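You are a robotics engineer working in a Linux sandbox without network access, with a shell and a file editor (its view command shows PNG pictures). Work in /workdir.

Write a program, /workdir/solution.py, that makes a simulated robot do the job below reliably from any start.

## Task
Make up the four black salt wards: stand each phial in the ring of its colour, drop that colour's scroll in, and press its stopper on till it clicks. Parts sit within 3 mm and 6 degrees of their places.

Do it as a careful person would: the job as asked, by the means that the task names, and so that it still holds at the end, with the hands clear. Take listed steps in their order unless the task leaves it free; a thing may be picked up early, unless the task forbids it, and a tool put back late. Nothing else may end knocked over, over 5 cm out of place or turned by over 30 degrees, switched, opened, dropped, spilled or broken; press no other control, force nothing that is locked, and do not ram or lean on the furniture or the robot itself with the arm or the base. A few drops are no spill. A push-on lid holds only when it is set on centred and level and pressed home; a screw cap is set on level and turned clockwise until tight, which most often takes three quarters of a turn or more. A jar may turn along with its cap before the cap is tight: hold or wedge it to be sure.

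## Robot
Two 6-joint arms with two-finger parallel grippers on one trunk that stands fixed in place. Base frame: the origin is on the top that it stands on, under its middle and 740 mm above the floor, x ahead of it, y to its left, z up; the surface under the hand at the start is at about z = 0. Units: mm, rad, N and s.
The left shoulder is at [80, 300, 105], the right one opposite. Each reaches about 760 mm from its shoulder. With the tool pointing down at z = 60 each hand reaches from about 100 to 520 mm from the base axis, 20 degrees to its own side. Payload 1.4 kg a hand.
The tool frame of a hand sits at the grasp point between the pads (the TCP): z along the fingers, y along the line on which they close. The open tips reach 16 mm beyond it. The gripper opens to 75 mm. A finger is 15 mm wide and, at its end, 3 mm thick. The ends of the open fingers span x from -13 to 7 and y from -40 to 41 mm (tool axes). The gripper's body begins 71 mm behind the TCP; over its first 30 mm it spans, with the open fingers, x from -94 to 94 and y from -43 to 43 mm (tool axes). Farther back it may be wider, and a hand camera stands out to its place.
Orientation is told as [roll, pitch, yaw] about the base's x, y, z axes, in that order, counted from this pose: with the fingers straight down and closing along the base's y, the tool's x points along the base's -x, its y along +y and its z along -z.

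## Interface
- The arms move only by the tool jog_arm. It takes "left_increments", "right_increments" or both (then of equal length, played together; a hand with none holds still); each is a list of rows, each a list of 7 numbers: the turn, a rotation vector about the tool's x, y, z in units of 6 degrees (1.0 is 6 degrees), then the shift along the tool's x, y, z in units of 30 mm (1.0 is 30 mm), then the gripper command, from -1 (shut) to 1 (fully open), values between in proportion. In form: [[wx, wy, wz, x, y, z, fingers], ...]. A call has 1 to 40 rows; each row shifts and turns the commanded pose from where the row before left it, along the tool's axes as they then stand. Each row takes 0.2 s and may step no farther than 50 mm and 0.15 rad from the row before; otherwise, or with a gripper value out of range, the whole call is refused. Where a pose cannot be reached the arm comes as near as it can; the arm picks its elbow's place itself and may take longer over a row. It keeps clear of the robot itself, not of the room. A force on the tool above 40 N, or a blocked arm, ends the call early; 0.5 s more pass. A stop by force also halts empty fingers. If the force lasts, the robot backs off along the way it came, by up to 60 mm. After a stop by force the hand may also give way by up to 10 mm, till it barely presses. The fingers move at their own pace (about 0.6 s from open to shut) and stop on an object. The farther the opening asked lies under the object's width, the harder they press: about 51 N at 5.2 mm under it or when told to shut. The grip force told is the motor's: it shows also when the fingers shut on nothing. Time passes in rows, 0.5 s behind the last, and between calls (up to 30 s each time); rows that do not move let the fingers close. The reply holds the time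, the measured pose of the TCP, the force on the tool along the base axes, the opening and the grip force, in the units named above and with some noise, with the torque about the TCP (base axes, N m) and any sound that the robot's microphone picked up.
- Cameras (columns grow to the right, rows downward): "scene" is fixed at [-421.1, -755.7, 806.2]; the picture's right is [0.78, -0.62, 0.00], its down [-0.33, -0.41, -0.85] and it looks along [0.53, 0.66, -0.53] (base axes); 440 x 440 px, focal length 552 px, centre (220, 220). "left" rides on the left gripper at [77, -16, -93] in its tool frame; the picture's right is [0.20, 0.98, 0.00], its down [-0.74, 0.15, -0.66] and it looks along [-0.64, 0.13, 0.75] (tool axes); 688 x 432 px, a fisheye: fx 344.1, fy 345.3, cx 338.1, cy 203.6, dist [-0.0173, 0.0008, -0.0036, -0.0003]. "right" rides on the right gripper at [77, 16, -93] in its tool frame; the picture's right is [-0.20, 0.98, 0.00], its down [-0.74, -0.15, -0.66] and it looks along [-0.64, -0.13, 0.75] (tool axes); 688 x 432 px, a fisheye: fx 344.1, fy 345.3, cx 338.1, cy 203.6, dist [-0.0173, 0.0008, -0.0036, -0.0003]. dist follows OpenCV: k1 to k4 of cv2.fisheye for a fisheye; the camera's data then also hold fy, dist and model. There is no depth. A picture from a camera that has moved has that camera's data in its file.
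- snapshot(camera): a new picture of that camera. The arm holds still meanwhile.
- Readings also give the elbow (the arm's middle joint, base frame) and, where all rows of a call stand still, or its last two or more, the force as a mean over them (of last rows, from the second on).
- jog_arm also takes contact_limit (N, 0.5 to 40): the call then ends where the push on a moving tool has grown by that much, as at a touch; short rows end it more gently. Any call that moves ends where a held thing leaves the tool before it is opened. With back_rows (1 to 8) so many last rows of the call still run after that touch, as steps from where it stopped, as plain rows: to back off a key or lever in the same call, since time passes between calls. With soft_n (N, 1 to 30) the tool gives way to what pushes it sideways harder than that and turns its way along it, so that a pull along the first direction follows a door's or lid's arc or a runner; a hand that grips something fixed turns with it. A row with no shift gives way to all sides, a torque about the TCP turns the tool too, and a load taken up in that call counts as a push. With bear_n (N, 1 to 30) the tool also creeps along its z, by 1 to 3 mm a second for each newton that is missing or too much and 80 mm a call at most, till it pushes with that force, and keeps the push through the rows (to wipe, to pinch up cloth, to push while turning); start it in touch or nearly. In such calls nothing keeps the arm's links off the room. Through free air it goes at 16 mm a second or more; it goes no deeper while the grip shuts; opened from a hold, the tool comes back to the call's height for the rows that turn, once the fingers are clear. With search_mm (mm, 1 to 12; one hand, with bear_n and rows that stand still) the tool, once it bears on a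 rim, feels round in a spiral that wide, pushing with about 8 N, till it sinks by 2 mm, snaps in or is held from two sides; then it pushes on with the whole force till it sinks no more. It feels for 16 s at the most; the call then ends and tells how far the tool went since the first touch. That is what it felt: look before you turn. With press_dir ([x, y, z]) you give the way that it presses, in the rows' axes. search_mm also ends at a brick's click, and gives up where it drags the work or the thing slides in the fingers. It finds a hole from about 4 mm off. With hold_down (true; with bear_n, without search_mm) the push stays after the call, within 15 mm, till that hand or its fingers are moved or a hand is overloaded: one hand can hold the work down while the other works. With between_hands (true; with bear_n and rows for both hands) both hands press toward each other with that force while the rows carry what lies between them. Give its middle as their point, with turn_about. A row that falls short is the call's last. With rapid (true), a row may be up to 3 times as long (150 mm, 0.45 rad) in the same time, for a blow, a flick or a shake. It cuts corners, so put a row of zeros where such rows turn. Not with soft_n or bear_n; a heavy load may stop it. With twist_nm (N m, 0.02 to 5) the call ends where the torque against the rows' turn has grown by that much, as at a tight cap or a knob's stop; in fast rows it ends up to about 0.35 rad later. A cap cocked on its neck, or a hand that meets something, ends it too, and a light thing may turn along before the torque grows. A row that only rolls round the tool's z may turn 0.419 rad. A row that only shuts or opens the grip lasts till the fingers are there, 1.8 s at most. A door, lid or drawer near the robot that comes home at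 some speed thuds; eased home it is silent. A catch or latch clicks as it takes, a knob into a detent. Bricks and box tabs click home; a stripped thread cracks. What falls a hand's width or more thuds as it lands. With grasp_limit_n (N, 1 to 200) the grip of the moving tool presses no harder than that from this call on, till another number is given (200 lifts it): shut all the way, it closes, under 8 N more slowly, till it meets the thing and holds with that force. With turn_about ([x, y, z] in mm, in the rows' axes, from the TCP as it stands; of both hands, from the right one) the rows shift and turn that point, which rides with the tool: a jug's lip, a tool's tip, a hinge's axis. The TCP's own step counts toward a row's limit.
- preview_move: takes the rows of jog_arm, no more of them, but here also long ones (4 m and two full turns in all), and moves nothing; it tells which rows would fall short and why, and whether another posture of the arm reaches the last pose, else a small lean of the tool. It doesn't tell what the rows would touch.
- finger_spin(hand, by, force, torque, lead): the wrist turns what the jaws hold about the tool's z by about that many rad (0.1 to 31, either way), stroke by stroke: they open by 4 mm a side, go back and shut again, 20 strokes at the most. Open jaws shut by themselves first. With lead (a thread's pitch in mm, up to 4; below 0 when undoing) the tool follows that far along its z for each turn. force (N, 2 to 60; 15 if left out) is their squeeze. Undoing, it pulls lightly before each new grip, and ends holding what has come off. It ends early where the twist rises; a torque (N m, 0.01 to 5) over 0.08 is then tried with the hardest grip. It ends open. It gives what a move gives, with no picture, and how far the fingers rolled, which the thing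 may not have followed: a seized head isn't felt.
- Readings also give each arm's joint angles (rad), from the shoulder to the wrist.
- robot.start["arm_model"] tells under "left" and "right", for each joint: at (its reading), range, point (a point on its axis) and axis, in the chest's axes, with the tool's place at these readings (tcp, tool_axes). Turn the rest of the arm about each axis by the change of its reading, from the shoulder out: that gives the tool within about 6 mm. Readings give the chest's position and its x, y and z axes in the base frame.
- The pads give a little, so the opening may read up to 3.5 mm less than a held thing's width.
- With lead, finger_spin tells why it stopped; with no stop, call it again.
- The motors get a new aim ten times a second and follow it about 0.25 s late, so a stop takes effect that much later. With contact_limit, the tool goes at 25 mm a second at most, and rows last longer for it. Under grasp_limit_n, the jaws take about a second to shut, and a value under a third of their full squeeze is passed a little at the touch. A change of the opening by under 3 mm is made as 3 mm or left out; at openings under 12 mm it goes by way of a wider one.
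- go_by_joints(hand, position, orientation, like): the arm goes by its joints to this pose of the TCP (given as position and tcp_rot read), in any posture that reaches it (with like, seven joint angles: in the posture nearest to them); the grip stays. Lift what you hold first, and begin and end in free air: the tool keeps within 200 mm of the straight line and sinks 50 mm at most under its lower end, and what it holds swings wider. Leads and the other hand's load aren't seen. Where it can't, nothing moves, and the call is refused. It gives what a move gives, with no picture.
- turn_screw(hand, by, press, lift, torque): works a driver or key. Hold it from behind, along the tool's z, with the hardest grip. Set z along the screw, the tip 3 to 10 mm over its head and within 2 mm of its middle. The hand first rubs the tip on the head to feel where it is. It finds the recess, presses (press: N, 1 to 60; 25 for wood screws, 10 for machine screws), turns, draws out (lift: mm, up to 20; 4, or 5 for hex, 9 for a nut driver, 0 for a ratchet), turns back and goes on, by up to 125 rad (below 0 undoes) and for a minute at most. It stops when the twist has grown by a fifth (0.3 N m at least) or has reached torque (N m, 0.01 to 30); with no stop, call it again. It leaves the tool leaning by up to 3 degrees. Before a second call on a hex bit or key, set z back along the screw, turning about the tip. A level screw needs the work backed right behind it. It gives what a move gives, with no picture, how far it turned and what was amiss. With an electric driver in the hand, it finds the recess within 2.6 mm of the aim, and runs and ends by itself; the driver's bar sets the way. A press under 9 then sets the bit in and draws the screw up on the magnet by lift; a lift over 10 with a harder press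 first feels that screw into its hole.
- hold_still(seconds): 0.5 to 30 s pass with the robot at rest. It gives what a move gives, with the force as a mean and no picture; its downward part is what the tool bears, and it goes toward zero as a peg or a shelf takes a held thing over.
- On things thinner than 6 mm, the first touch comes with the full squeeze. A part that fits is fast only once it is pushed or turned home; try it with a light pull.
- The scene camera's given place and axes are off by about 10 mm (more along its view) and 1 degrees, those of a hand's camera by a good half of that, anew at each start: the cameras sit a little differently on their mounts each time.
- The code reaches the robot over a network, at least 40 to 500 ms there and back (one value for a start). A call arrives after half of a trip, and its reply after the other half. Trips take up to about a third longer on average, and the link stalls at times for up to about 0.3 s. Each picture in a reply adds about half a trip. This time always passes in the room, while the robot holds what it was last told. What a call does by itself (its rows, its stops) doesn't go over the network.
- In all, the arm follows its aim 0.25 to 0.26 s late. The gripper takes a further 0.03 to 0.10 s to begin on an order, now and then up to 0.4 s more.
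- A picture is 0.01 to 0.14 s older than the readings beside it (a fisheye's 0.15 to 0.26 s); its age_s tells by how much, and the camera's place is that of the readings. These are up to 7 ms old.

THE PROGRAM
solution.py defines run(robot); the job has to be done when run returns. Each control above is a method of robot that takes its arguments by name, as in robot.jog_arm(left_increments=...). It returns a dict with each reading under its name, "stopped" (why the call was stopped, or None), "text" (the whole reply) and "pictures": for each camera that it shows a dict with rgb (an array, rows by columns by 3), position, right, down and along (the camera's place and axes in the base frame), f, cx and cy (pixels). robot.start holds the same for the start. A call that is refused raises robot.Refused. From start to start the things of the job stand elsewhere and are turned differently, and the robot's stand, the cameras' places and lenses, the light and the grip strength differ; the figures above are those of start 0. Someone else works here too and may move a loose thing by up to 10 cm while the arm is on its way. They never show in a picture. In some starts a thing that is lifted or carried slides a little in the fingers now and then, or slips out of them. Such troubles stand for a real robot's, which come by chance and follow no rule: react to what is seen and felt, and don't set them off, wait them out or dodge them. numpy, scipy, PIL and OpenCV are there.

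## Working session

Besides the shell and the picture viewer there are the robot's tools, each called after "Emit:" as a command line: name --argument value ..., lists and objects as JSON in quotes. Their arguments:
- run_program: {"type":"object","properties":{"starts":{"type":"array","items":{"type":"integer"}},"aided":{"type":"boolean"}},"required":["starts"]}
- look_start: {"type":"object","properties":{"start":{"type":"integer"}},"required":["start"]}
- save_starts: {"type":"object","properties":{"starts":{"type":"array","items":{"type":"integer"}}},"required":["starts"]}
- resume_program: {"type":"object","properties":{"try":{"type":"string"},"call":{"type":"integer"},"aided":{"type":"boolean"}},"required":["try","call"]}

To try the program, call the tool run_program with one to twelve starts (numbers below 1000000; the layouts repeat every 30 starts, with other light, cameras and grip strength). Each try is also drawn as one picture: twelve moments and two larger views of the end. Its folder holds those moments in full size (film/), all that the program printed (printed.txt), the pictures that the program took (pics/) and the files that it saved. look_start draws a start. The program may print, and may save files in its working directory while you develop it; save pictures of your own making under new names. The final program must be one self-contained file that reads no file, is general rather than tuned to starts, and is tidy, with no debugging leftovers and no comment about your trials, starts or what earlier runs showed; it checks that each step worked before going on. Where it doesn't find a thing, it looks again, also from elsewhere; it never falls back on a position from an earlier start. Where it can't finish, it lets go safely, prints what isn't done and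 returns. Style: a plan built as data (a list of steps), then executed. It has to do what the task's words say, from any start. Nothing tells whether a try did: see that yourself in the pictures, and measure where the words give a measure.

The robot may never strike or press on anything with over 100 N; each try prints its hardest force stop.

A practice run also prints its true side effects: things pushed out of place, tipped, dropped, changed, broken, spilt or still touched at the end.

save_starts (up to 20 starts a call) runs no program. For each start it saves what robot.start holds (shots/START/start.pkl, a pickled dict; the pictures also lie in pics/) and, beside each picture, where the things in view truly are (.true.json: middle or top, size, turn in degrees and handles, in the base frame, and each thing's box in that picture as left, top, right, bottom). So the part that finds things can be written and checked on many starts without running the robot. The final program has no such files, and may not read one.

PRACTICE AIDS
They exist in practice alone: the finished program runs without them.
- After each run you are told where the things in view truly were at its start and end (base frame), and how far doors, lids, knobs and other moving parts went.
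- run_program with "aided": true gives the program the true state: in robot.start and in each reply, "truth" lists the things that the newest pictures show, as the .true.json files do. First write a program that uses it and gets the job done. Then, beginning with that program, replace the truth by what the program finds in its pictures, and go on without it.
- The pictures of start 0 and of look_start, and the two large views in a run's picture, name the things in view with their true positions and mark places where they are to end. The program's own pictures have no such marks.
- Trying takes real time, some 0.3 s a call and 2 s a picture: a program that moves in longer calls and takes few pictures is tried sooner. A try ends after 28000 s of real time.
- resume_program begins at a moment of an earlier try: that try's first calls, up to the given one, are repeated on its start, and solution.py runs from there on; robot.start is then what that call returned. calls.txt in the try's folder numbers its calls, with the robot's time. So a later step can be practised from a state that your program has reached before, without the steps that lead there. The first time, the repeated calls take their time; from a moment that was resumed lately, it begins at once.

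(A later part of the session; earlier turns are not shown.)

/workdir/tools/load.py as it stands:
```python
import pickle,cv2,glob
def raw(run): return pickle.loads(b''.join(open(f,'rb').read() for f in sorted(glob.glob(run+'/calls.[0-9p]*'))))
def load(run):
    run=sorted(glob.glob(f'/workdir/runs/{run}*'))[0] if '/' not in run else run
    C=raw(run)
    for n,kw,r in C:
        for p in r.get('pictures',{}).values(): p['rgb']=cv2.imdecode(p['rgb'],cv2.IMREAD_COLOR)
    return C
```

```bash
cd /workdir && ls && ls runs | tail -20 && wc -l src/*.py
```

```text
exp
pics
runs
shots
solution.py
src
start0
tools
v
sol017.py
sol019.py
sol020.py
sol021.py
sol022.py
sol023.py
sol024.py
sol026.py
sol027.py
sol028.py
sol029.py
src_ctx10a
src_ctx10b
src_ctx3
src_ctx5
src_ctx6
src_ctx7a
src_ctx8a
src_ctx9a
src_ctx9b
    22 src/a_head.py
   146 src/b_geom.py
   105 src/c_camera.py
   139 src/d_things.py
   279 src/e_view.py
   149 src/f_model.py
   339 src/g_world.py
   140 src/h_space.py
   135 src/i_arm.py
   296 src/j_plan.py
   347 src/k_job.py
    68 src/z_run.py
  2165 total
```

```bash
cd /workdir && cat src/k_job.py
```

```text
# ---------------------------------------------------------------- the job

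# Where to aim, one go after another, if a part catches on a rim: mm outward and sideways.
ASIDE = [(0, 0), (0, 0), (1.2, 0), (-1.2, 0), (0, 1), (0, -1), (2.4, 0), (-2.4, 0)]


class Job:
    """Carries out the steps with both arms; one works while the other is parked."""

    def __init__(self, robot):
        self.arms = [Arm(robot, hand) for hand in HANDS]
        self.world = World(self.arms)
        self.planner = Planner(self.world)
        self.clicked = set()

    # Moving and looking

    def park(self, arm, pose=None):
        q = arm.polar(*pose or PARKED[arm.hand])
        if abs(arm.q - q).max() > 5 * DEG:
            arm.follow(self.planner.route(arm, q))

    def travel(self, arm, pose):
        self.park(self.arms[1 - self.arms.index(arm)])
        arm.slack = np.zeros(6)
        arm.follow(self.planner.route(arm, arm.joints_for(pose[None])[0]))

    def look(self, arm, strict=False):
        """Take a picture and take in what it shows."""
        view = arm.snapshot()
        if arm.load:
            load = view.find_load()
            if strict and not load:
                raise Setback(f"the {arm.load} does not show in the hand")
            arm.load = view.load = load or arm.load
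        self.world.observe(view)
        arm.slack = view.slack
        return view

    def survey(self):
        """Picture the table with each hand in turn, and find the parts."""
        for arm in reversed(self.arms):
            views = []
            with contextlib.suppress(Setback):
                for pose in SURVEY[arm.hand]:
                    arm.follow(arm.joint_line([arm.q, arm.polar(*pose)]))
                    views.append(arm.snapshot())
                arm.follow(arm.joint_line([arm.q, arm.polar(*PARKED[arm.hand])]))
            arm.find_fingers(views or [arm.snapshot()])
            log("fingers", (arm.mount - arm.told_mount)[:3, 3].round(1))  # DBG
            self.world.views += views
        self.world.take_stock()

    def tour(self, place):
        """Yield pictures of a place from several sides, then of the whole table."""
        stops = [] if place is None else self.planner.vantages(place)[:4]
        stops += [(arm, shifted(arm.true_tool(arm.polar(*pose), 0), arm.overhang * UP))
                  for arm in reversed(self.arms) for pose in SURVEY[arm.hand]]
        for arm, pose in stops:
            if self.planner.roomy(arm, pose):
                self.travel(arm, pose)
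                yield self.look(arm)

    def review(self):
        """Look over the whole table again."""
        self.world.renew(list(self.tour(None)))

    def locate(self, kind, colour):
        """A part's pose; if that isn't known, the part is looked for from at least two sides."""
        world, key, views = self.world, (kind, colour), []
        last = world.last_seen.get(key)
        for view in () if key in world.things else self.tour(last and last.centre):
            views.append(view)
            log("  locate", key, last and last.centre)  # DBG
            if len(views) > 1:
                world.search(views[-6:], world.loose(colour), 0.5 if len(views) > 3 else 0.65)
            home = world.home(*key)
            if home and key not in world.things and world.votes(home, views) > 1:
                world.things[key] = home
            if key in world.things:
                break
        if key not in world.things:
            world.renew(views)
        if key not in world.things:
            raise Lost(f"the {colour} {kind} is nowhere to be seen")
        return world.things[key]

    def locate_holder(self):
        """Find the holder anew by its rings, and with it all that stands in it."""
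        world, riders, views = self.world, self.world.riders, []
        log("  locate holder")  # DBG
        for view in self.tour(np.mean([thing.centre for thing in riders], 0) if riders else None):
            views.append(view)
            world.boxes.pop("holder", None)
            for thing in riders:
                world.forget(thing.key)
            world.search(views[-6:], {("ring", colour) for colour in COLOURS}, 0.55)
            world.carry_along(riders)
            if world.fit_holder(views[-6:]):
                return
        raise Lost("the holder is nowhere to be seen")

    def inspect(self):
        """Look at the holder from several sides; find it anew if it has moved, and forget what has left it."""
        world, views = self.world, []
        if "holder" in world.boxes:
            views = list(itertools.islice(self.tour(world.boxes["holder"].pose[:3, 3]), 3))
        if len([view for view in world.views_of(world.riders) if view in views]) < 2:
            self.locate_holder()
            views = world.views[-2:]
        for thing in world.riders:
            if thing.kind != "ring" and world.votes(thing, views) < 0:
                log("  inspect forgets", thing)  # DBG
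                world.forget(thing.key)

    # Handling a part

    def goal(self, kind, colour):
        """Where a part is to be let go."""
        if self.world.home(kind, colour) is None:
            raise Setback(f"the {colour} {FITS[kind].taker} has left its place")
        taker = self.world.things[FITS[kind].taker, colour]
        mouth = taker.centre + taker.axis * BODIES[taker.kind][-1][1]
        return Thing(kind, colour, mouth + UP * (rest_height(kind, UP) - FITS[kind].entry))

    def recheck(self, arm, old):
        """A part's pose by a picture from just above it; it has to be about as thought."""
        self.look(arm)
        self.world.reconsider(self.world.things[old.key])
        thing = self.world.things.get(old.key)
        if thing and thing.kind == "scroll":
            thing = Thing(*old.key, thing.centre, thing.axis * np.copysign(1, thing.axis @ old.axis))
        if thing: log("   shift", (thing.state - old.state).round(2), "at", thing.state.round(2))  # DBG
        if not thing or np.linalg.norm(thing.centre - old.centre) > 8 or thing.axis @ old.axis < np.cos(12 * DEG):
            raise Setback(f"the {old} is not where it seemed")
        return thing

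    def drag(self, thing):
        """Pull a part that lies too close to something into the open."""
        arm, pose, way = self.planner.drag(thing)
        if arm is None or (thing.upright and thing.kind != "stopper"):
            self.world.forget(thing.key)
            raise Setback(f"no grasp brings the {thing} to its place")
        log("   drag", thing, arm.hand, pose[:3, 2].round(2), way.round(1))  # DBG
        arm.opening = diameter(thing.kind) / 2
        self.travel(arm, shifted(pose, 35 * UP))
        pose = shifted(pose, self.recheck(arm, thing).centre - thing.centre - 3 * UP)
        self.world.forget(thing.key)
        for gap in (20, 9):
            arm.move(shifted(pose, gap * UP))
        arm.follow(np.vstack([arm.line(arm.tool, pose, 3), arm.line(pose, shifted(pose, way), 4)]), touching=True)
        log("   dragged", arm.miss(pose).round(1), arm.force, arm.width)  # DBG
        arm.move(shifted(arm.tool, 35 * UP))

    def pick(self, hop):
        """Grip and lift a part, and make sure that it is in the hand."""
        arm, grip, world, key = hop.arm, GRIPS[hop.thing.kind], self.world, hop.thing.key
        self.planner.tried.append((arm, key, hop.grasp))
        arm.opening = open_width(hop.thing.kind)
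        self.travel(arm, backed(hop.grasp, grip.rise))
        thing = self.recheck(arm, hop.thing)
        grasp = grasp_poses(thing, align(hop.thing.axis, thing.axis) @ hop.grasp[:3, :3])
        for share in (0.6, 0.3, 0.12):
            arm.move(backed(grasp, share * grip.rise))
        arm.move(grasp, touching=True)
        log("   at grasp", (arm.miss(grasp) @ grasp[:3, :3]).round(1))  # DBG
        world.forget(key)
        arm.grip(0, grip.force)
        log("   gripped", arm.width, arm.reply[f"{arm.hand}_grip_force"], (arm.miss(grasp) @ grasp[:3, :3]).round(1))  # DBG
        if not -5 < arm.width - diameter(thing.kind) < 2:
            raise Setback(f"the fingers missed the {thing}")
        load = thing.carried(np.linalg.inv(arm.tool))
        arm.load = Thing(*key, load.centre * [1, 0, 1], unit(load.axis * [1, 0, 1]))
        while (rest := thing.centre[2] + 0.8 * grip.rise - arm.load.carried(arm.tool).centre[2]) > 10:
            arm.move(shifted(arm.tool, rest * UP))
            self.look(arm, strict=True)

    def release(self, arm):
        """Let the load go and back away from it."""
        left, arm.load = arm.load.carried(arm.tool), None
        self.world.last_seen[left.key] = left
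        arm.grip(open_width(left.kind))
        arm.move(backed(arm.tool, GRIPS[left.kind].rise))

    def set_down(self, arm, target):
        """Leave the load on a free spot."""
        pose = self.planner.placing(arm, target)
        self.travel(arm, shifted(pose, 0.8 * GRIPS[target.kind].rise * UP))
        self.look(arm)
        pose = holding_poses(arm.load, target, pose[:3, :3])
        for gap in (14, 6):
            arm.move(shifted(pose, gap * UP))
        arm.move(shifted(pose, -UP), 3, touching=True)
        log("   set down", arm.miss(pose).round(1), arm.force)  # DBG
        self.release(arm)
        self.locate(*target.key)

    def fetch(self, kind, colour):
        """Take a part in a hand that can bring it to its goal."""
        for _ in range(5):
            target = self.goal(kind, colour)
            arm = next((arm for arm in self.arms if arm.load), None)
            if arm is None:
                thing = self.locate(kind, colour)
                ends = (1, -1) if kind == "scroll" and not thing.upright else (1,)
                hop = min((self.planner.first_hop(Thing(kind, colour, thing.centre, end * thing.axis), target)
                           for end in ends), key=lambda hop: hop.cost)
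                if not np.isfinite(hop.cost):
                    self.drag(thing)
                    continue
                self.pick(hop)
                if hop.final:
                    return hop.arm
                self.set_down(hop.arm, hop.target)
            elif np.isfinite(self.planner.placings(arm, target)[0]):
                return arm
            else:
                self.set_down(arm, self.planner.refuge(arm))
        raise Setback(f"the {colour} {kind} won't come to lie well")

    def aim(self, arm, pose, aside=(0, 0)):
        """The tool pose like this one that brings the load to its goal, moved outward and sideways by so much."""
        pose = holding_poses(arm.load, self.goal(*arm.load.key), pose[:3, :3])
        log("   aim", arm.miss(pose).round(1), "lean", round(np.arccos(-pose[2, 2]) / DEG), self.goal(*arm.load.key).centre.round(1))  # DBG
        return shifted(pose, turn(arm.chain.azimuth(pose[:3, 3]) * UP) @ [*aside, 0])

    def approach(self, arm):
        """Bring the load over its opening, making sure that this is still there; returns the tool's goal pose."""
        world, (kind, colour), fit = self.world, arm.load.key, FITS[arm.load.kind]

        def votes():
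            view = self.look(arm, strict=True)
            return world.votes(world.things[fit.taker, colour], [view])

        for inspected in (False, True):
            pose = self.planner.placing(arm, self.goal(kind, colour))
            hover = shifted(pose, (fit.entry + 16) * UP)
            afar = backed(hover, 50)
            self.travel(arm, afar if self.planner.roomy(arm, afar, 5) else hover)
            trust = votes()
            if trust >= 0 or inspected:
                arm.move(shifted(self.aim(arm, pose), (fit.entry + 12) * UP))
                trust += 2 * votes()
            log("   trust", trust)  # DBG
            if trust > 0 or inspected:
                return pose
            self.inspect()

    def insert(self, arm):
        """Lower the load into its opening, aiming a little aside if it catches; returns the tool's goal pose."""
        pose, fit, arm.sounds = self.approach(arm), FITS[arm.load.kind], ""
        for aside in ASIDE:
            pose = self.aim(arm, pose, aside)
            arm.settle(shifted(pose, (fit.entry + 4) * UP), fit.tolerance)
            arm.move(shifted(arm.tool, -(arm.miss(pose)[2] - fit.entry + 8) * UP), 4, touching=True)
            log("   entering", aside, (arm.miss(pose) @ turn(arm.chain.azimuth(pose[:3, 3]) * UP) - fit.entry * UP).round(1), round(arm.force, 1))  # DBG
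            if arm.miss(pose)[2] < fit.entry - 4.3:
                return pose
            arm.move(shifted(pose, (fit.entry + 16) * UP))
            self.look(arm, strict=True)
        trouble = Setback(f"the {arm.load} won't go into the {fit.taker}")
        self.let_go()
        raise trouble

    def confirm(self, arm, kind, colour):
        """Make sure that a picture, from here or from farther back, shows the part in its place."""
        world = self.world
        home = world.things[kind, colour] = world.home(kind, colour)
        farther = itertools.islice(self.tour(home.centre), 3)
        if not any(world.votes(home, [view]) > 0 for view in itertools.chain([self.look(arm)], farther)):
            world.forget(home.key)
            raise Setback(f"the {home} is not in its place")
        log("   in place", (home.state - home.expected).round(2))  # DBG

    # The steps

    def stand(self, arm, pose):
        arm.move(shifted(arm.tool, -(arm.miss(pose)[2] - 0.5) * UP), 5, touching=True)
        log("   down", arm.miss(pose).round(1), round(arm.force, 1))  # DBG
        if arm.miss(pose)[2] > 8:
            raise Setback(f"the {arm.load} jams in its ring")
        self.release(arm)

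    def drop(self, arm, pose):
        arm.move(shifted(arm.tool, -arm.miss(pose)[2] * UP), 5, touching=True)
        log("   down", arm.miss(pose).round(1), round(arm.force, 1))  # DBG
        self.release(arm)

    def press(self, arm, pose):
        """Press harder and harder until the stopper is heard to click."""
        q = arm.line(arm.tool, shifted(arm.tool, -arm.miss(pose)[2] * UP))[-1]
        with contextlib.suppress(Setback):
            for force in itertools.takewhile(lambda _: "snap" not in arm.sounds, PRESSES):
                arm.bear(q, force)
                log("   bear", force, arm.miss(pose).round(1), arm.reply[f"{arm.hand}_contact_force"], arm.width, arm.sounds)  # DBG
                height = arm.miss(pose)[2]
                if height > 2.5 or (height < -8 and arm.force < 4):
                    break
        with contextlib.suppress(Setback):
            arm.bear(q, 0)
        log("   eased", arm.miss(pose).round(1), round(arm.force, 1))  # DBG
        if "snap" not in arm.sounds:
            raise Setback(f"the {arm.load} did not click")
        self.clicked.add(arm.load.colour)
        self.release(arm)

    def done(self, step):
        return self.world.at_home(step.kind, step.colour) and (step.action != "press" or step.colour in self.clicked)

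    def carry_out(self, step):
        key = step.kind, step.colour
        self.let_go(keep=key)
        if self.world.home(*key) is None or "holder" not in self.world.boxes:
            self.locate_holder()
        if not any(arm.load for arm in self.arms):
            self.locate(*key)
        if not self.done(step):
            arm = self.fetch(*key)
            getattr(self, step.action)(arm, self.insert(arm))
            self.confirm(arm, *key)

    def recover(self):
        """After a setback: give up a part that is no longer held, and get the hands into free air."""
        for arm in self.arms:
            if arm.load and not arm.width > diameter(arm.load.kind) - 5:
                self.world.last_seen[arm.load.key], arm.load = arm.load.carried(arm.tool), None
            if arm.load is None and arm.opening == 0:
                arm.grip(open_width("stopper"))
            raised = shifted(arm.tool, 35 * UP)
            for pose in () if arm.tool[2, 3] > 140 else [raised] if arm.load else [backed(arm.tool, 40), raised]:
                with contextlib.suppress(Setback):
                    arm.move(pose, touching=True)
                    break

    def let_go(self, keep=None):
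        """Set down whatever else is in a hand."""
        for arm in self.arms:
            if arm.load and arm.load.key != keep:
                self.set_down(arm, self.planner.refuge(arm))

    def abandon(self):
        """Lower what could not be set down on a free spot until it rests on something, and let it go."""
        for arm in (arm for arm in self.arms if arm.load):
            load = arm.load.carried(arm.tool)
            with contextlib.suppress(Setback):
                arm.send([shifted(arm.reading, (self.world.floor_at(load.centre) - load.floor) * UP)], contact_limit=6)
            self.release(arm)
```

```bash
cd /workdir && cat src/j_plan.py src/z_run.py
```

```text
# ---------------------------------------------------------------- choosing grasps and ways

@dataclass
class Grip:
    """How a kind of part is held: where along its axis, how far along the fingers, how hard, and from how far."""
    height: float
    depth: float
    force: float
    rise: float


GRIPS = {"phial": Grip(25, 7, 30, 50), "scroll": Grip(14, 7, 12, 35), "stopper": Grip(0.5, 10, 200, 35)}
LEANS, HEADINGS = np.arange(-180, 180, 5) * DEG, np.arange(0, 360, 12) * DEG
HOP_COST, DRAG = 5.0, 24.0
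PRESSES = (5, 11, 18, 25, 31, 37)

# Ways round an obstacle: the tool raised and drawn in by so many mm, or the joints turned back by so much.
DETOURS = [(25, 0), (60, 0), (100, 0), (25, 40), (60, 50), (100, 70), (70, 120), (130, 130), (0, 80)]
LIFTS = np.array([[0, 0, 15, 0, 0, 0], [0, 0, 32, 0, 0, 0], [0, 14, 0, 0, 0, 0], [0, 14, 20, 0, 0, 0]]) * DEG

# Tool poses round each arm's waist: azimuth, radius, height, lean and spin.
SURVEY = {
    "right": [(0, 320, 160, 10, 0), (-35, 320, 160, 10, 0), (-65, 170, 150, 0, -10), (-25, 150, 150, 0, 0),
              (15, 150, 150, 0, 0), (50, 150, 150, 0, 10), (75, 170, 150, 0, -45), (55, 320, 160, 10, 0),
              (25, 330, 160, 10, 40), (25, 340, 130, 0, -20), (-5, 340, 160, 10, 0), (0, 300, 170, 30, 0),
              (-30, 220, 170, 10, 0)],
    "left": [(0, 338, 170, 12, 0), (-5, 300, 170, 10, 35), (-8, 200, 160, 0, 45), (-15, 190, 160, 0, -10),
             (-50, 190, 160, 0, 0), (-70, 190, 160, 0, 40), (-55, 300, 170, 10, 0), (-30, 320, 170, 10, -40),
             (-25, 300, 180, 30, 0), (-10, 260, 170, 10, 40)],
}
AHEAD = (0, 150, 230, 25, 0)
PARKED = {"left": AHEAD, "right": (-45, *AHEAD[1:])}


def diameter(kind):
    return 2 * max(radius for radius, _ in BODIES[kind])


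def open_width(kind):
    return diameter(kind) + 18


def backed(poses, by):
    return poses @ frame(position=-by * UP)


def grasp_poses(thing, axes):
    """Tool poses with these axes that hold the thing, with the fingertips off its floor."""
    grip = GRIPS[thing.kind]
    poses = frame(axes, thing.centre + grip.height * thing.axis - grip.depth * axes[..., 2])
    tips = np.array([[x, side * open_width(thing.kind) / 2, 16] for x in FINGER_OUTLINE[1:3, 0] for side in (-1, 1)])
    poses[..., 2, 3] += np.maximum(thing.floor + 2.5 - apply(poses, tips)[..., 2].min(-1), 0)
    return poses


def holding_poses(load, target, axes):
    """Tool poses, as near to these axes as may be, that bring the load to the target."""
    axes = align(axes @ load.axis, target.axis) @ axes
    return frame(axes, target.centre - axes @ load.centre)


@dataclass
class Hop:
    """One pick and place: the arm, its grasp, where the part is to go and whether that is its goal."""
    arm: Arm
    thing: Thing
    grasp: np.ndarray
    target: Thing
    final: bool
    cost: float


class Planner:
    """Chooses grasps, places and ways that keep clear of all that is known."""

    def __init__(self, world):
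        self.world = world
        self.tried = []

    def rods(self, ignored):
        things = self.world.things.values()
        return [Rod.round(thing) for thing in things if thing.kind != "ring" and thing.key not in ignored]

    def own_room(self, arm, q, width, parked=True):
        """For each row of joint angles, the least room between the arm and the rest of the robot.

        The other arm may count as parked. The robot stops short of itself, so the last millimetres count little.
        """
        middles, radii = arm_balls(arm, q, width, as_read=True)
        links, other = radii == LINK, self.world.arms[1 - self.world.arms.index(arm)]
        gaps = [PEDESTAL.distance(middles - base) for base in (arm.chain.base, other.chain.base)]
        gaps += [np.linalg.norm(middles[:, :, None] - middles[:, None, links][:, :, :4], axis=-1).min(-1) - 40]
        posture = other.polar(*PARKED[other.hand]) if parked else other.q
        (centres,), sizes = arm_balls(other, posture[None], other.width)
        bulk = cKDTree(np.vstack([centres[sizes > 15], centres[0]])).query(middles, distance_upper_bound=160)[0] - 50
        gaps = np.min([np.where(links, np.inf, np.min(gaps, 0)), bulk, TRUNK.distance(middles) + 14], 0) - radii
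        return np.maximum(gaps - np.minimum(radii, 17), gaps / 8).min(-1)

    def clearances(self, arm, q, width, ignored=(), load=None, parked=False):
        """For each row of joint angles, the least room round the arm; the fingertips may come nearer to floors."""
        world = self.world
        middles, radii = arm_balls(arm, q, width, load)
        floors = np.min([middles[..., 2], *(box.distance(middles) for box in world.boxes.values())], 0)
        room = [np.where(radii < 4, 4 * floors - 3 * radii, floors), world.left_limit - middles[..., 1]]
        room += [rod.distance(middles) for rod in self.rods(ignored)]
        room += [world.leaflet.distance(middles) + 3] if world.leaflet else []
        return np.minimum((np.min(room, 0) - radii).min(-1), self.own_room(arm, q, width, parked))

    def least_room(self, arm, stages, width, ignored):
        """The least room round the arm over the stages of each move, with the other arm parked."""
        return np.min([self.clearances(arm, q, width, ignored, parked=True) for q in stages], 0)

    def rate(self, arm, poses, thing):
        """The cost of taking or leaving the thing with each of these tool poses; infinite where that won't do.

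        A pose like one that has been tried in vain costs more.
        """
        rise, flat = GRIPS[thing.kind].rise, poses.reshape(-1, 4, 4)
        costs = np.full(len(flat), np.inf)
        ignored = [key for key, other in self.world.things.items() if other.colour == thing.colour
                   and (key == thing.key or np.linalg.norm((other.centre - thing.centre)[:2]) < 10)]
        rows = np.flatnonzero((flat[:, 2, 2] < -0.15) & (abs(flat[:, 2, 1]) < 0.4))
        q = [arm.joints_for(p) for p in (flat[rows], backed(flat[rows], rise), shifted(flat[rows], 0.8 * rise * UP))]
        pressed = thing.kind == "stopper" and thing.floor > 2 * HOLDER[2]
        q = np.array(q + [arm.pressing(q[0], PRESSES[-2] * pressed)])
        slack = arm.chain.slack(q).min(0)
        rows, q, slack = rows[slack > 3 * DEG], q[:, slack > 3 * DEG], slack[slack > 3 * DEG]
        if len(rows):
            room = self.least_room(arm, q[:2], open_width(thing.kind), ignored)
            if pressed:
                room = np.minimum(room, self.own_room(arm, q[3], diameter(thing.kind)))
            lean = np.arctan2(-flat[rows, 2, 0], -flat[rows, 2, 2])
            cost = ((lean - 20 * DEG) / (18 * DEG)) ** 2
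            cost += (np.maximum(14 - room, 0) / 6) ** 2 + 3 * np.maximum(2.5 - room, 0)
            cost += (np.maximum(12 * DEG - slack, 0) / (7 * DEG)) ** 2 + (flat[rows, 2, 1] / 0.2) ** 2
            cost += (((q[0] - arm.ready)[:, 4:] / [50 * DEG, 110 * DEG]) ** 2).sum(1)
            for pose in (pose for hand, key, pose in self.tried if (hand, key) == (arm, thing.key)):
                cost += 2.5 * np.exp(-(((flat[rows] - pose) / [0.5, 0.5, 0.5, 30]) ** 2).sum((1, 2)))
            costs[rows] = np.where(room > 0, cost, np.inf)
        return costs.reshape(poses.shape[:-2])

    def station(self, thing):
        """For each arm and lean to the thing's axis, the cost of its best grasp; also those grasps."""
        poses = grasp_poses(thing, attitude(HEADINGS[None], LEANS[:, None], thing.axis))
        costs = np.array([self.rate(arm, poses, thing) for arm in self.world.arms])
        return costs.min(2), poses[np.arange(len(LEANS)), costs.argmin(2)]

    def openness(self, thing, spots):
        """How much room a part would have at these places on the table."""
        world = self.world
        room = [np.linalg.norm((spots - other.centre)[:, :2], axis=1) - 15
                for other in world.things.values() if other.key != thing.key]
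        room += [1.5 * abs(box.footprint(spots)) if name == "stopper board" else box.footprint(spots)
                 for name, box in world.boxes.items()]
        room += [PEDESTAL.distance(spots - arm.chain.base) for arm in world.arms]
        return np.min(room + ([world.leaflet.distance(spots) - 40] if world.leaflet else []), 0)

    def free_spots(self, thing, count):
        """Well spread, roomy places between the boards' middles, or on a board, to set a part down."""
        ys = [box.pose[1, 3] for box in self.world.boxes.values()]
        spots = lattice(np.arange(200, 480, 15.0), np.arange(min(ys) - 60, max(ys) - 60, 15.0)).reshape(-1, 3)
        room, chosen = self.openness(thing, spots), []
        while len(chosen) < count and room.max() > 28:
            chosen.append(spots[room.argmax()])
            room[np.linalg.norm(spots - chosen[-1], axis=1) < 90] = 0
        return [spot + self.world.floor_at(spot) * UP for spot in chosen]

    def drag(self, thing):
        """An arm (or None), a tool pose with the fingertips astride a part's top, and a short way into the open."""
        world, ways = self.world, DRAG * bearing(HEADINGS)
        body = Rod.round(thing).balls()[:, :3] + ways[:, None]
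        solids = self.rods([thing.key]) + [box for box in world.boxes.values() if box.size[2] > thing.floor + 5]
        room = np.min([solid.distance(body) for solid in filter(None, [*solids, world.leaflet])], (0, 2))
        way, axes = ways[room.argmax()], attitude(HEADINGS[None], LEANS[:, None], thing.axis).reshape(-1, 3, 3)
        axes = axes[axes[:, 2, 2] < -0.85]
        poses = frame(axes, thing.centre - (0.9 * rest_height(thing.kind, -thing.axis) + 16) * axes[..., 2])
        options = [(-np.inf, None, None)]
        for arm in world.arms:
            q = np.array([arm.joints_for(shifted(poses, shift)) for shift in (0 * way, way, 35 * UP)])
            rows = np.flatnonzero(arm.chain.slack(q).min(0) > 5 * DEG)
            if len(rows):
                room = self.least_room(arm, q[:, rows], diameter(thing.kind) / 2, [thing.key])
                options += [(min(gap, 6) - 6 * abs(pose[2, 1]), arm, pose)
                            for gap, pose in zip(room, poses[rows]) if gap > 0]
        return *max(options, key=lambda option: option[0])[1:], way

    def first_hop(self, thing, goal):
        """The first of the hops that bring a part to its goal most easily, by way of free spots if need be."""
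        departure, grasps = self.station(thing)
        onward = [(self.station(goal)[0] * (2.5 if thing.kind == "phial" else 1), goal, None)]
        if (departure + onward[0][0]).min() > HOP_COST + 1:
            axes = [UP] if thing.upright else [UP, *bearing(np.arange(0, 360, 60) * DEG)]
            axes += [-UP] if thing.axis[2] < -0.3 else []
            stops = [Thing.resting(*thing.key, spot, spot[2], axis)
                     for spot in self.free_spots(thing, 5) for axis in axes]
            stations = [self.station(stop) for stop in stops]
            tips = range(-3, 4) if thing.kind == "stopper" else [0]
            for _ in range(3):
                best = np.min([costs for costs, *_ in onward], 0)
                del onward[1:]
                for (stop, (costs, poses)), tip in itertools.product(zip(stops, stations), tips):
                    rest = (costs + best).min() + HOP_COST + 0.15 * tip ** 2
                    onward.append((np.roll(costs, tip, 1) + rest, stop, np.roll(poses, tip, 1)))
        totals = departure + np.array([costs for costs, *_ in onward])
        choice, hand, lean = np.unravel_index(totals.argmin(), totals.shape)
        _, target, poses = onward[choice]
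        grasp = grasps[hand, lean]
        if choice:
            axis = poses[hand, lean, :3, :3] @ grasp[:3, :3].T @ thing.axis
            target = Thing.resting(*thing.key, target.centre, target.floor, axis)
        log("   hop", thing, HANDS[hand], "lean", round(LEANS[lean] / DEG), "cost", totals.min().round(1), "direct", (departure + onward[0][0]).min().round(1), "to", target.state.round(1))  # DBG
        return Hop(self.world.arms[hand], thing, grasp, target, choice == 0, totals.min())

    def placings(self, arm, target):
        """The cost of the best tool pose that brings the arm's load to the target, and that pose."""
        pose = holding_poses(arm.load, target, arm.tool[:3, :3])
        axes = turn(np.arange(0, 360, 6)[:, None] * DEG * target.axis) @ pose[:3, :3]
        poses = frame(axes, target.centre - axes @ arm.load.centre)
        costs = self.rate(arm, poses, target)
        return costs.min(), poses[costs.argmin()]

    def placing(self, arm, target):
        cost, pose = self.placings(arm, target)
        if not np.isfinite(cost):
            raise Setback(f"there is no room to put the {target}")
        self.tried.append((arm, target.key, pose))
        return pose

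    def refuge(self, arm):
        """The easiest way to leave the arm's load on a free spot."""
        axes = [UP, *bearing(np.arange(0, 360, 45) * DEG)]
        for gap in (0, 12, 35):
            stops = [Thing.resting(*arm.load.key, spot, spot[2] + gap, axis)
                     for spot in self.free_spots(arm.load, 8) for axis in axes]
            costs = [self.placings(arm, stop)[0] + 30 * (not stop.upright) for stop in stops]
            if np.isfinite(costs).any():
                return stops[np.argmin(costs)]
        raise Setback(f"there is no room to set the {arm.load} down")

    def roomy(self, arm, pose, room=15):
        """Whether the arm reaches this pose with room to spare, once the other arm is out of the way."""
        q = arm.joints_for(pose[None])
        reached = arm.chain.slack(q)[0] > 3 * DEG
        return reached and self.clearances(arm, q, arm.opening, load=arm.load, parked=True)[0] > room

    def vantages(self, place):
        """Arms and tool poses from which a camera has a good view of a place, the handiest first."""
        found = []
        for arm, spin in itertools.product(self.world.arms, (0, 45, -45)):
            heading, radius = arm.chain.azimuth(place) + spin * DEG, np.linalg.norm((place - arm.chain.base)[:2])
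            for back, height, lean in ((50, 150, 10), (90, 170, 15), (70, 220, 15), (150, 200, 25), (220, 240, 25)):
                position = place * [1, 1, 0] - back * bearing(heading) + (height + arm.overhang) * UP
                pose = frame(attitude(heading, lean * DEG), position)
                if self.roomy(arm, pose):
                    found.append((np.linalg.norm((pose - arm.tool)[:3, 3]) + radius + back + abs(spin), arm, pose))
                    break
        return [(arm, pose) for _, arm, pose in sorted(found, key=lambda vantage: vantage[0])]

    def route(self, arm, goal):
        """Rows of joint angles that lead to the goal with the most room, and that tip a held phial little."""
        def detours(q):
            pose = arm.chain.forward(q)[0]
            inward = -bearing(arm.chain.azimuth(pose[:3, 3]))
            vias = arm.chain.inverse(np.array([shifted(pose, up * UP + pull * inward) for up, pull in DETOURS]))
            vias = np.vstack([vias, q - LIFTS])
            return [q, *vias[arm.chain.slack(vias) > 2 * DEG]]

        def places(q):
            return arm.chain.forward(q)[0][:, :3, 3]

        def tipping(q):
            return np.arccos(min(*arm.true_tool(q, 0)[:, 2, :3] @ arm.load.axis, 1)) / DEG

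        if not np.isfinite(goal).all():
            raise Setback(f"a pose is beyond the {arm.hand} arm's reach")
        width = max(arm.width, arm.opening)
        ends = np.array([arm.q, goal])
        room_at_ends = self.clearances(arm, ends, width, load=arm.load)
        wanted, allowances = min(22, *np.maximum(room_at_ends, 0) + 6), np.array([max(12, 6 - room_at_ends[0]), 12])
        options = [np.array([arm.q, first, second, goal]) for first in detours(arm.q) for second in detours(goal)]
        options.sort(key=lambda corners: np.linalg.norm(np.diff(places(corners), axis=0), axis=1).sum())
        best = -np.inf, None
        for corners in options:
            path = arm.joint_line(corners)
            fine = np.vstack([path, (path[1:] + path[:-1]) / 2])
            gaps = np.linalg.norm(places(fine)[:, None] - places(ends), axis=2)
            room = (self.clearances(arm, fine, width, load=arm.load) + (allowances * np.exp(-gaps / 25)).max(1)).min()
            if arm.load and arm.load.kind == "phial":
                room = min(room, 25 + max(20, tipping(ends)) - tipping(path))
            best = max(best, (room, path), key=lambda option: option[0])
            if room > wanted:
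                break
        log("   route room", round(best[0], 1), "rows", len(best[1]))  # DBG
        if best[0] < 2:
            raise Setback(f"the {arm.hand} arm finds no free way")
        return best[1]
# ---------------------------------------------------------------- the plan

@dataclass(frozen=True)
class Step:
    action: str
    kind: str
    colour: str


PLAN = [Step(action, kind, colour) for action, kind in (("stand", "phial"), ("drop", "scroll"), ("press", "stopper"))
        for colour in COLOURS]
ROUNDS, ATTEMPTS = 5, 4


def attempt(robot, task, *arguments):
    """Run a task; returns the trouble that stopped it, if any. A fit that breaks down on a poor picture is one too."""
    try:
        task(*arguments)
    except (Setback, robot.Refused, ValueError, LookupError, cv2.error) as trouble:
        if not isinstance(trouble, Setback): import traceback; log(traceback.format_exc())  # DBG
        print(f"setback: {trouble}")
        log("  SETBACK", trouble)  # DBG
        return trouble
    return None


def due(job, step):
    """Whether the step is the next one for its ward."""
    return step is next((other for other in PLAN if other.colour == step.colour and not job.done(other)), None)


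def persist(robot, job, step):
    """Try a step until it is done; after every second setback, set the part down and check the holder."""
    for number in range(1, ATTEMPTS + 1):
        log(step.action, step.colour, len(robot.calls))  # DBG
        trouble = attempt(robot, job.carry_out, step)
        if trouble:
            attempt(robot, job.recover)
        if trouble and number % 2 == 0:
            attempt(robot, job.let_go)
            attempt(robot, job.inspect)
        if isinstance(trouble, Lost) or not due(job, step):
            break


def run(robot):
    robot = Recorder(robot)  # DBG
    try: main(robot)  # DBG
    except Exception: import traceback; log(traceback.format_exc()); print(traceback.format_exc())  # DBG
    finally: robot.save()  # DBG
def main(robot):  # DBG
    job = Job(robot)
    for number in range(ROUNDS):
        attempt(robot, job.review if number else job.survey)
        for step in PLAN:
            if due(job, step):
                persist(robot, job, step)
        attempt(robot, job.let_go)
        attempt(robot, job.inspect)
        if all(job.done(step) for step in PLAN):
            break
    attempt(robot, job.abandon)
    for arm in job.arms:
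        attempt(robot, job.park, arm, AHEAD)
    for step in PLAN:
        if not job.done(step):
            print(f"not done: {step.action} the {step.colour} {step.kind}")
    log("LEFT", [(step.kind, step.colour) for step in PLAN if not job.done(step)])  # DBG
```

```bash
cd /workdir && cat tools/ent.py; ls runs | head -80 | tr '\n' ' '; cat tools/st.sh; cat tools/fin.py; cat tools/build.py
```

```text
import sys,re,collections,glob
import numpy as np
D=collections.defaultdict(list)
for f in sorted(glob.glob('/workdir/runs/'+sys.argv[1]+'_start*/log.txt')):
  for l in open(f):
    if re.match('stand|drop|press',l): k=l.split()[0]
    elif l.startswith('   aim'): lean=int(re.search(r'lean (\d+)',l)[1])
    elif l.startswith('   entering'):
        v=[float(x) for x in l.split('[')[1].split(']')[0].split()]
        D[k,(lean+2)//10*10].append(v)
        if len(sys.argv)>2 and k=='press' and lean>36: print(f[14:-8],lean,l.strip())
for k in sorted(D):
    a=np.array(D[k]); ok=a[:,2]<-4.3; print(k,len(a),ok.mean().round(2),a[ok].mean(0).round(1),a[~ok].mean(0).round(1) if (~ok).any() else '')
004_start0 005_start0 006_start0 007_start101 007_start102 007_start103 007_start107 007_start108 007_start116 007_start94 007_start95 008_start0 009_start2 009_start20 009_start3 010_start2 010_start3 011_start2 011_start20 011_start3 012_start2 012_start20 012_start3 013_start20 014_start13 014_start20 014_start3 014_start4 015_start1 015_start12 015_start17 015_start18 015_start5 015_start8 016_start12 016_start17 016_start18 016_start5 017_start0 017_start10 017_start11 017_start14 017_start15 017_start6 017_start7 017_start9 018_start0 019_start11 019_start16 019_start23 019_start25 019_start26 019_start27 019_start29 019_start6 020_start19 020_start2 020_start21 020_start22 020_start24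 020_start28 020_start29 020_start40 021_start33 021_start38 021_start51 021_start52 022_start60 022_start63 022_start68 022_start74 022_start81 022_start82 023_start61 023_start66 023_start79 023_start84 024_start120 024_start121 024_start125 #!/bin/bash
# st.sh RUNPREFIX : short status of runs
for d in /workdir/runs/$1_start*; do echo "== $(basename $d): $(grep -c '^stand\|^drop\|^press' $d/log.txt) attempts; entering $(grep entering $d/log.txt | awk -F'[][]' '{split($2,a," "); printf "%.0f ", a[3]}'); hops $(grep -c ' hop ' $d/log.txt); slid $(grep -c 'slid?' $d/log.txt)"; grep -n "SETBACK\|Traceback\|in place False" $d/log.txt | cut -c1-150 | head -${2:-8}; grep LEFT $d/log.txt | cut -c1-200; done
# fin.py RUNPREFIX : last known truth of each part in aided runs
from load import raw
import sys,glob,pickle,numpy as np
for d in sorted(glob.glob(f'/workdir/runs/{sys.argv[1]}_start*')):
    if not glob.glob(d+'/calls.[0-9p]*'): continue
    C=raw(d); T={}
    for n,kw,r in C:
        for t in r.get('truth',[]): T[t['name']]=t
    out=[]
    for c in ('red','green','blue','yellow'):
        p=T.get(c+' phial')
        if not p: continue
        for k,z in (('phial',60),('scroll',80),('stopper',113)):
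            t=T[f'{c} {k}']; e=np.array(t['centre'])-[*p['centre'][:2],z]
            if abs(e).max()>3 or t['tilt']>6 and k!='scroll': out.append((t['name'],t['centre'],t['tilt']))
    print(d[-12:],'OK' if not out else out)
import glob,sys,re
final='--final' in sys.argv; args=[a for a in sys.argv[1:] if a!='--final']
parts=[open(f).read().rstrip('\n') for f in sorted(glob.glob('/workdir/src/[a-z]_*.py'))]
extra=[open(f).read().rstrip('\n') for f in args]
src='\n\n\n'.join(parts+extra)+'\n'
if final: src=''.join(l for l in src.splitlines(True) if not l.rstrip().endswith('# DBG'))
compile(src,'solution.py','exec')
open('/workdir/solution.py','w').write(src)
print(src.count('\n'),'lines')
```

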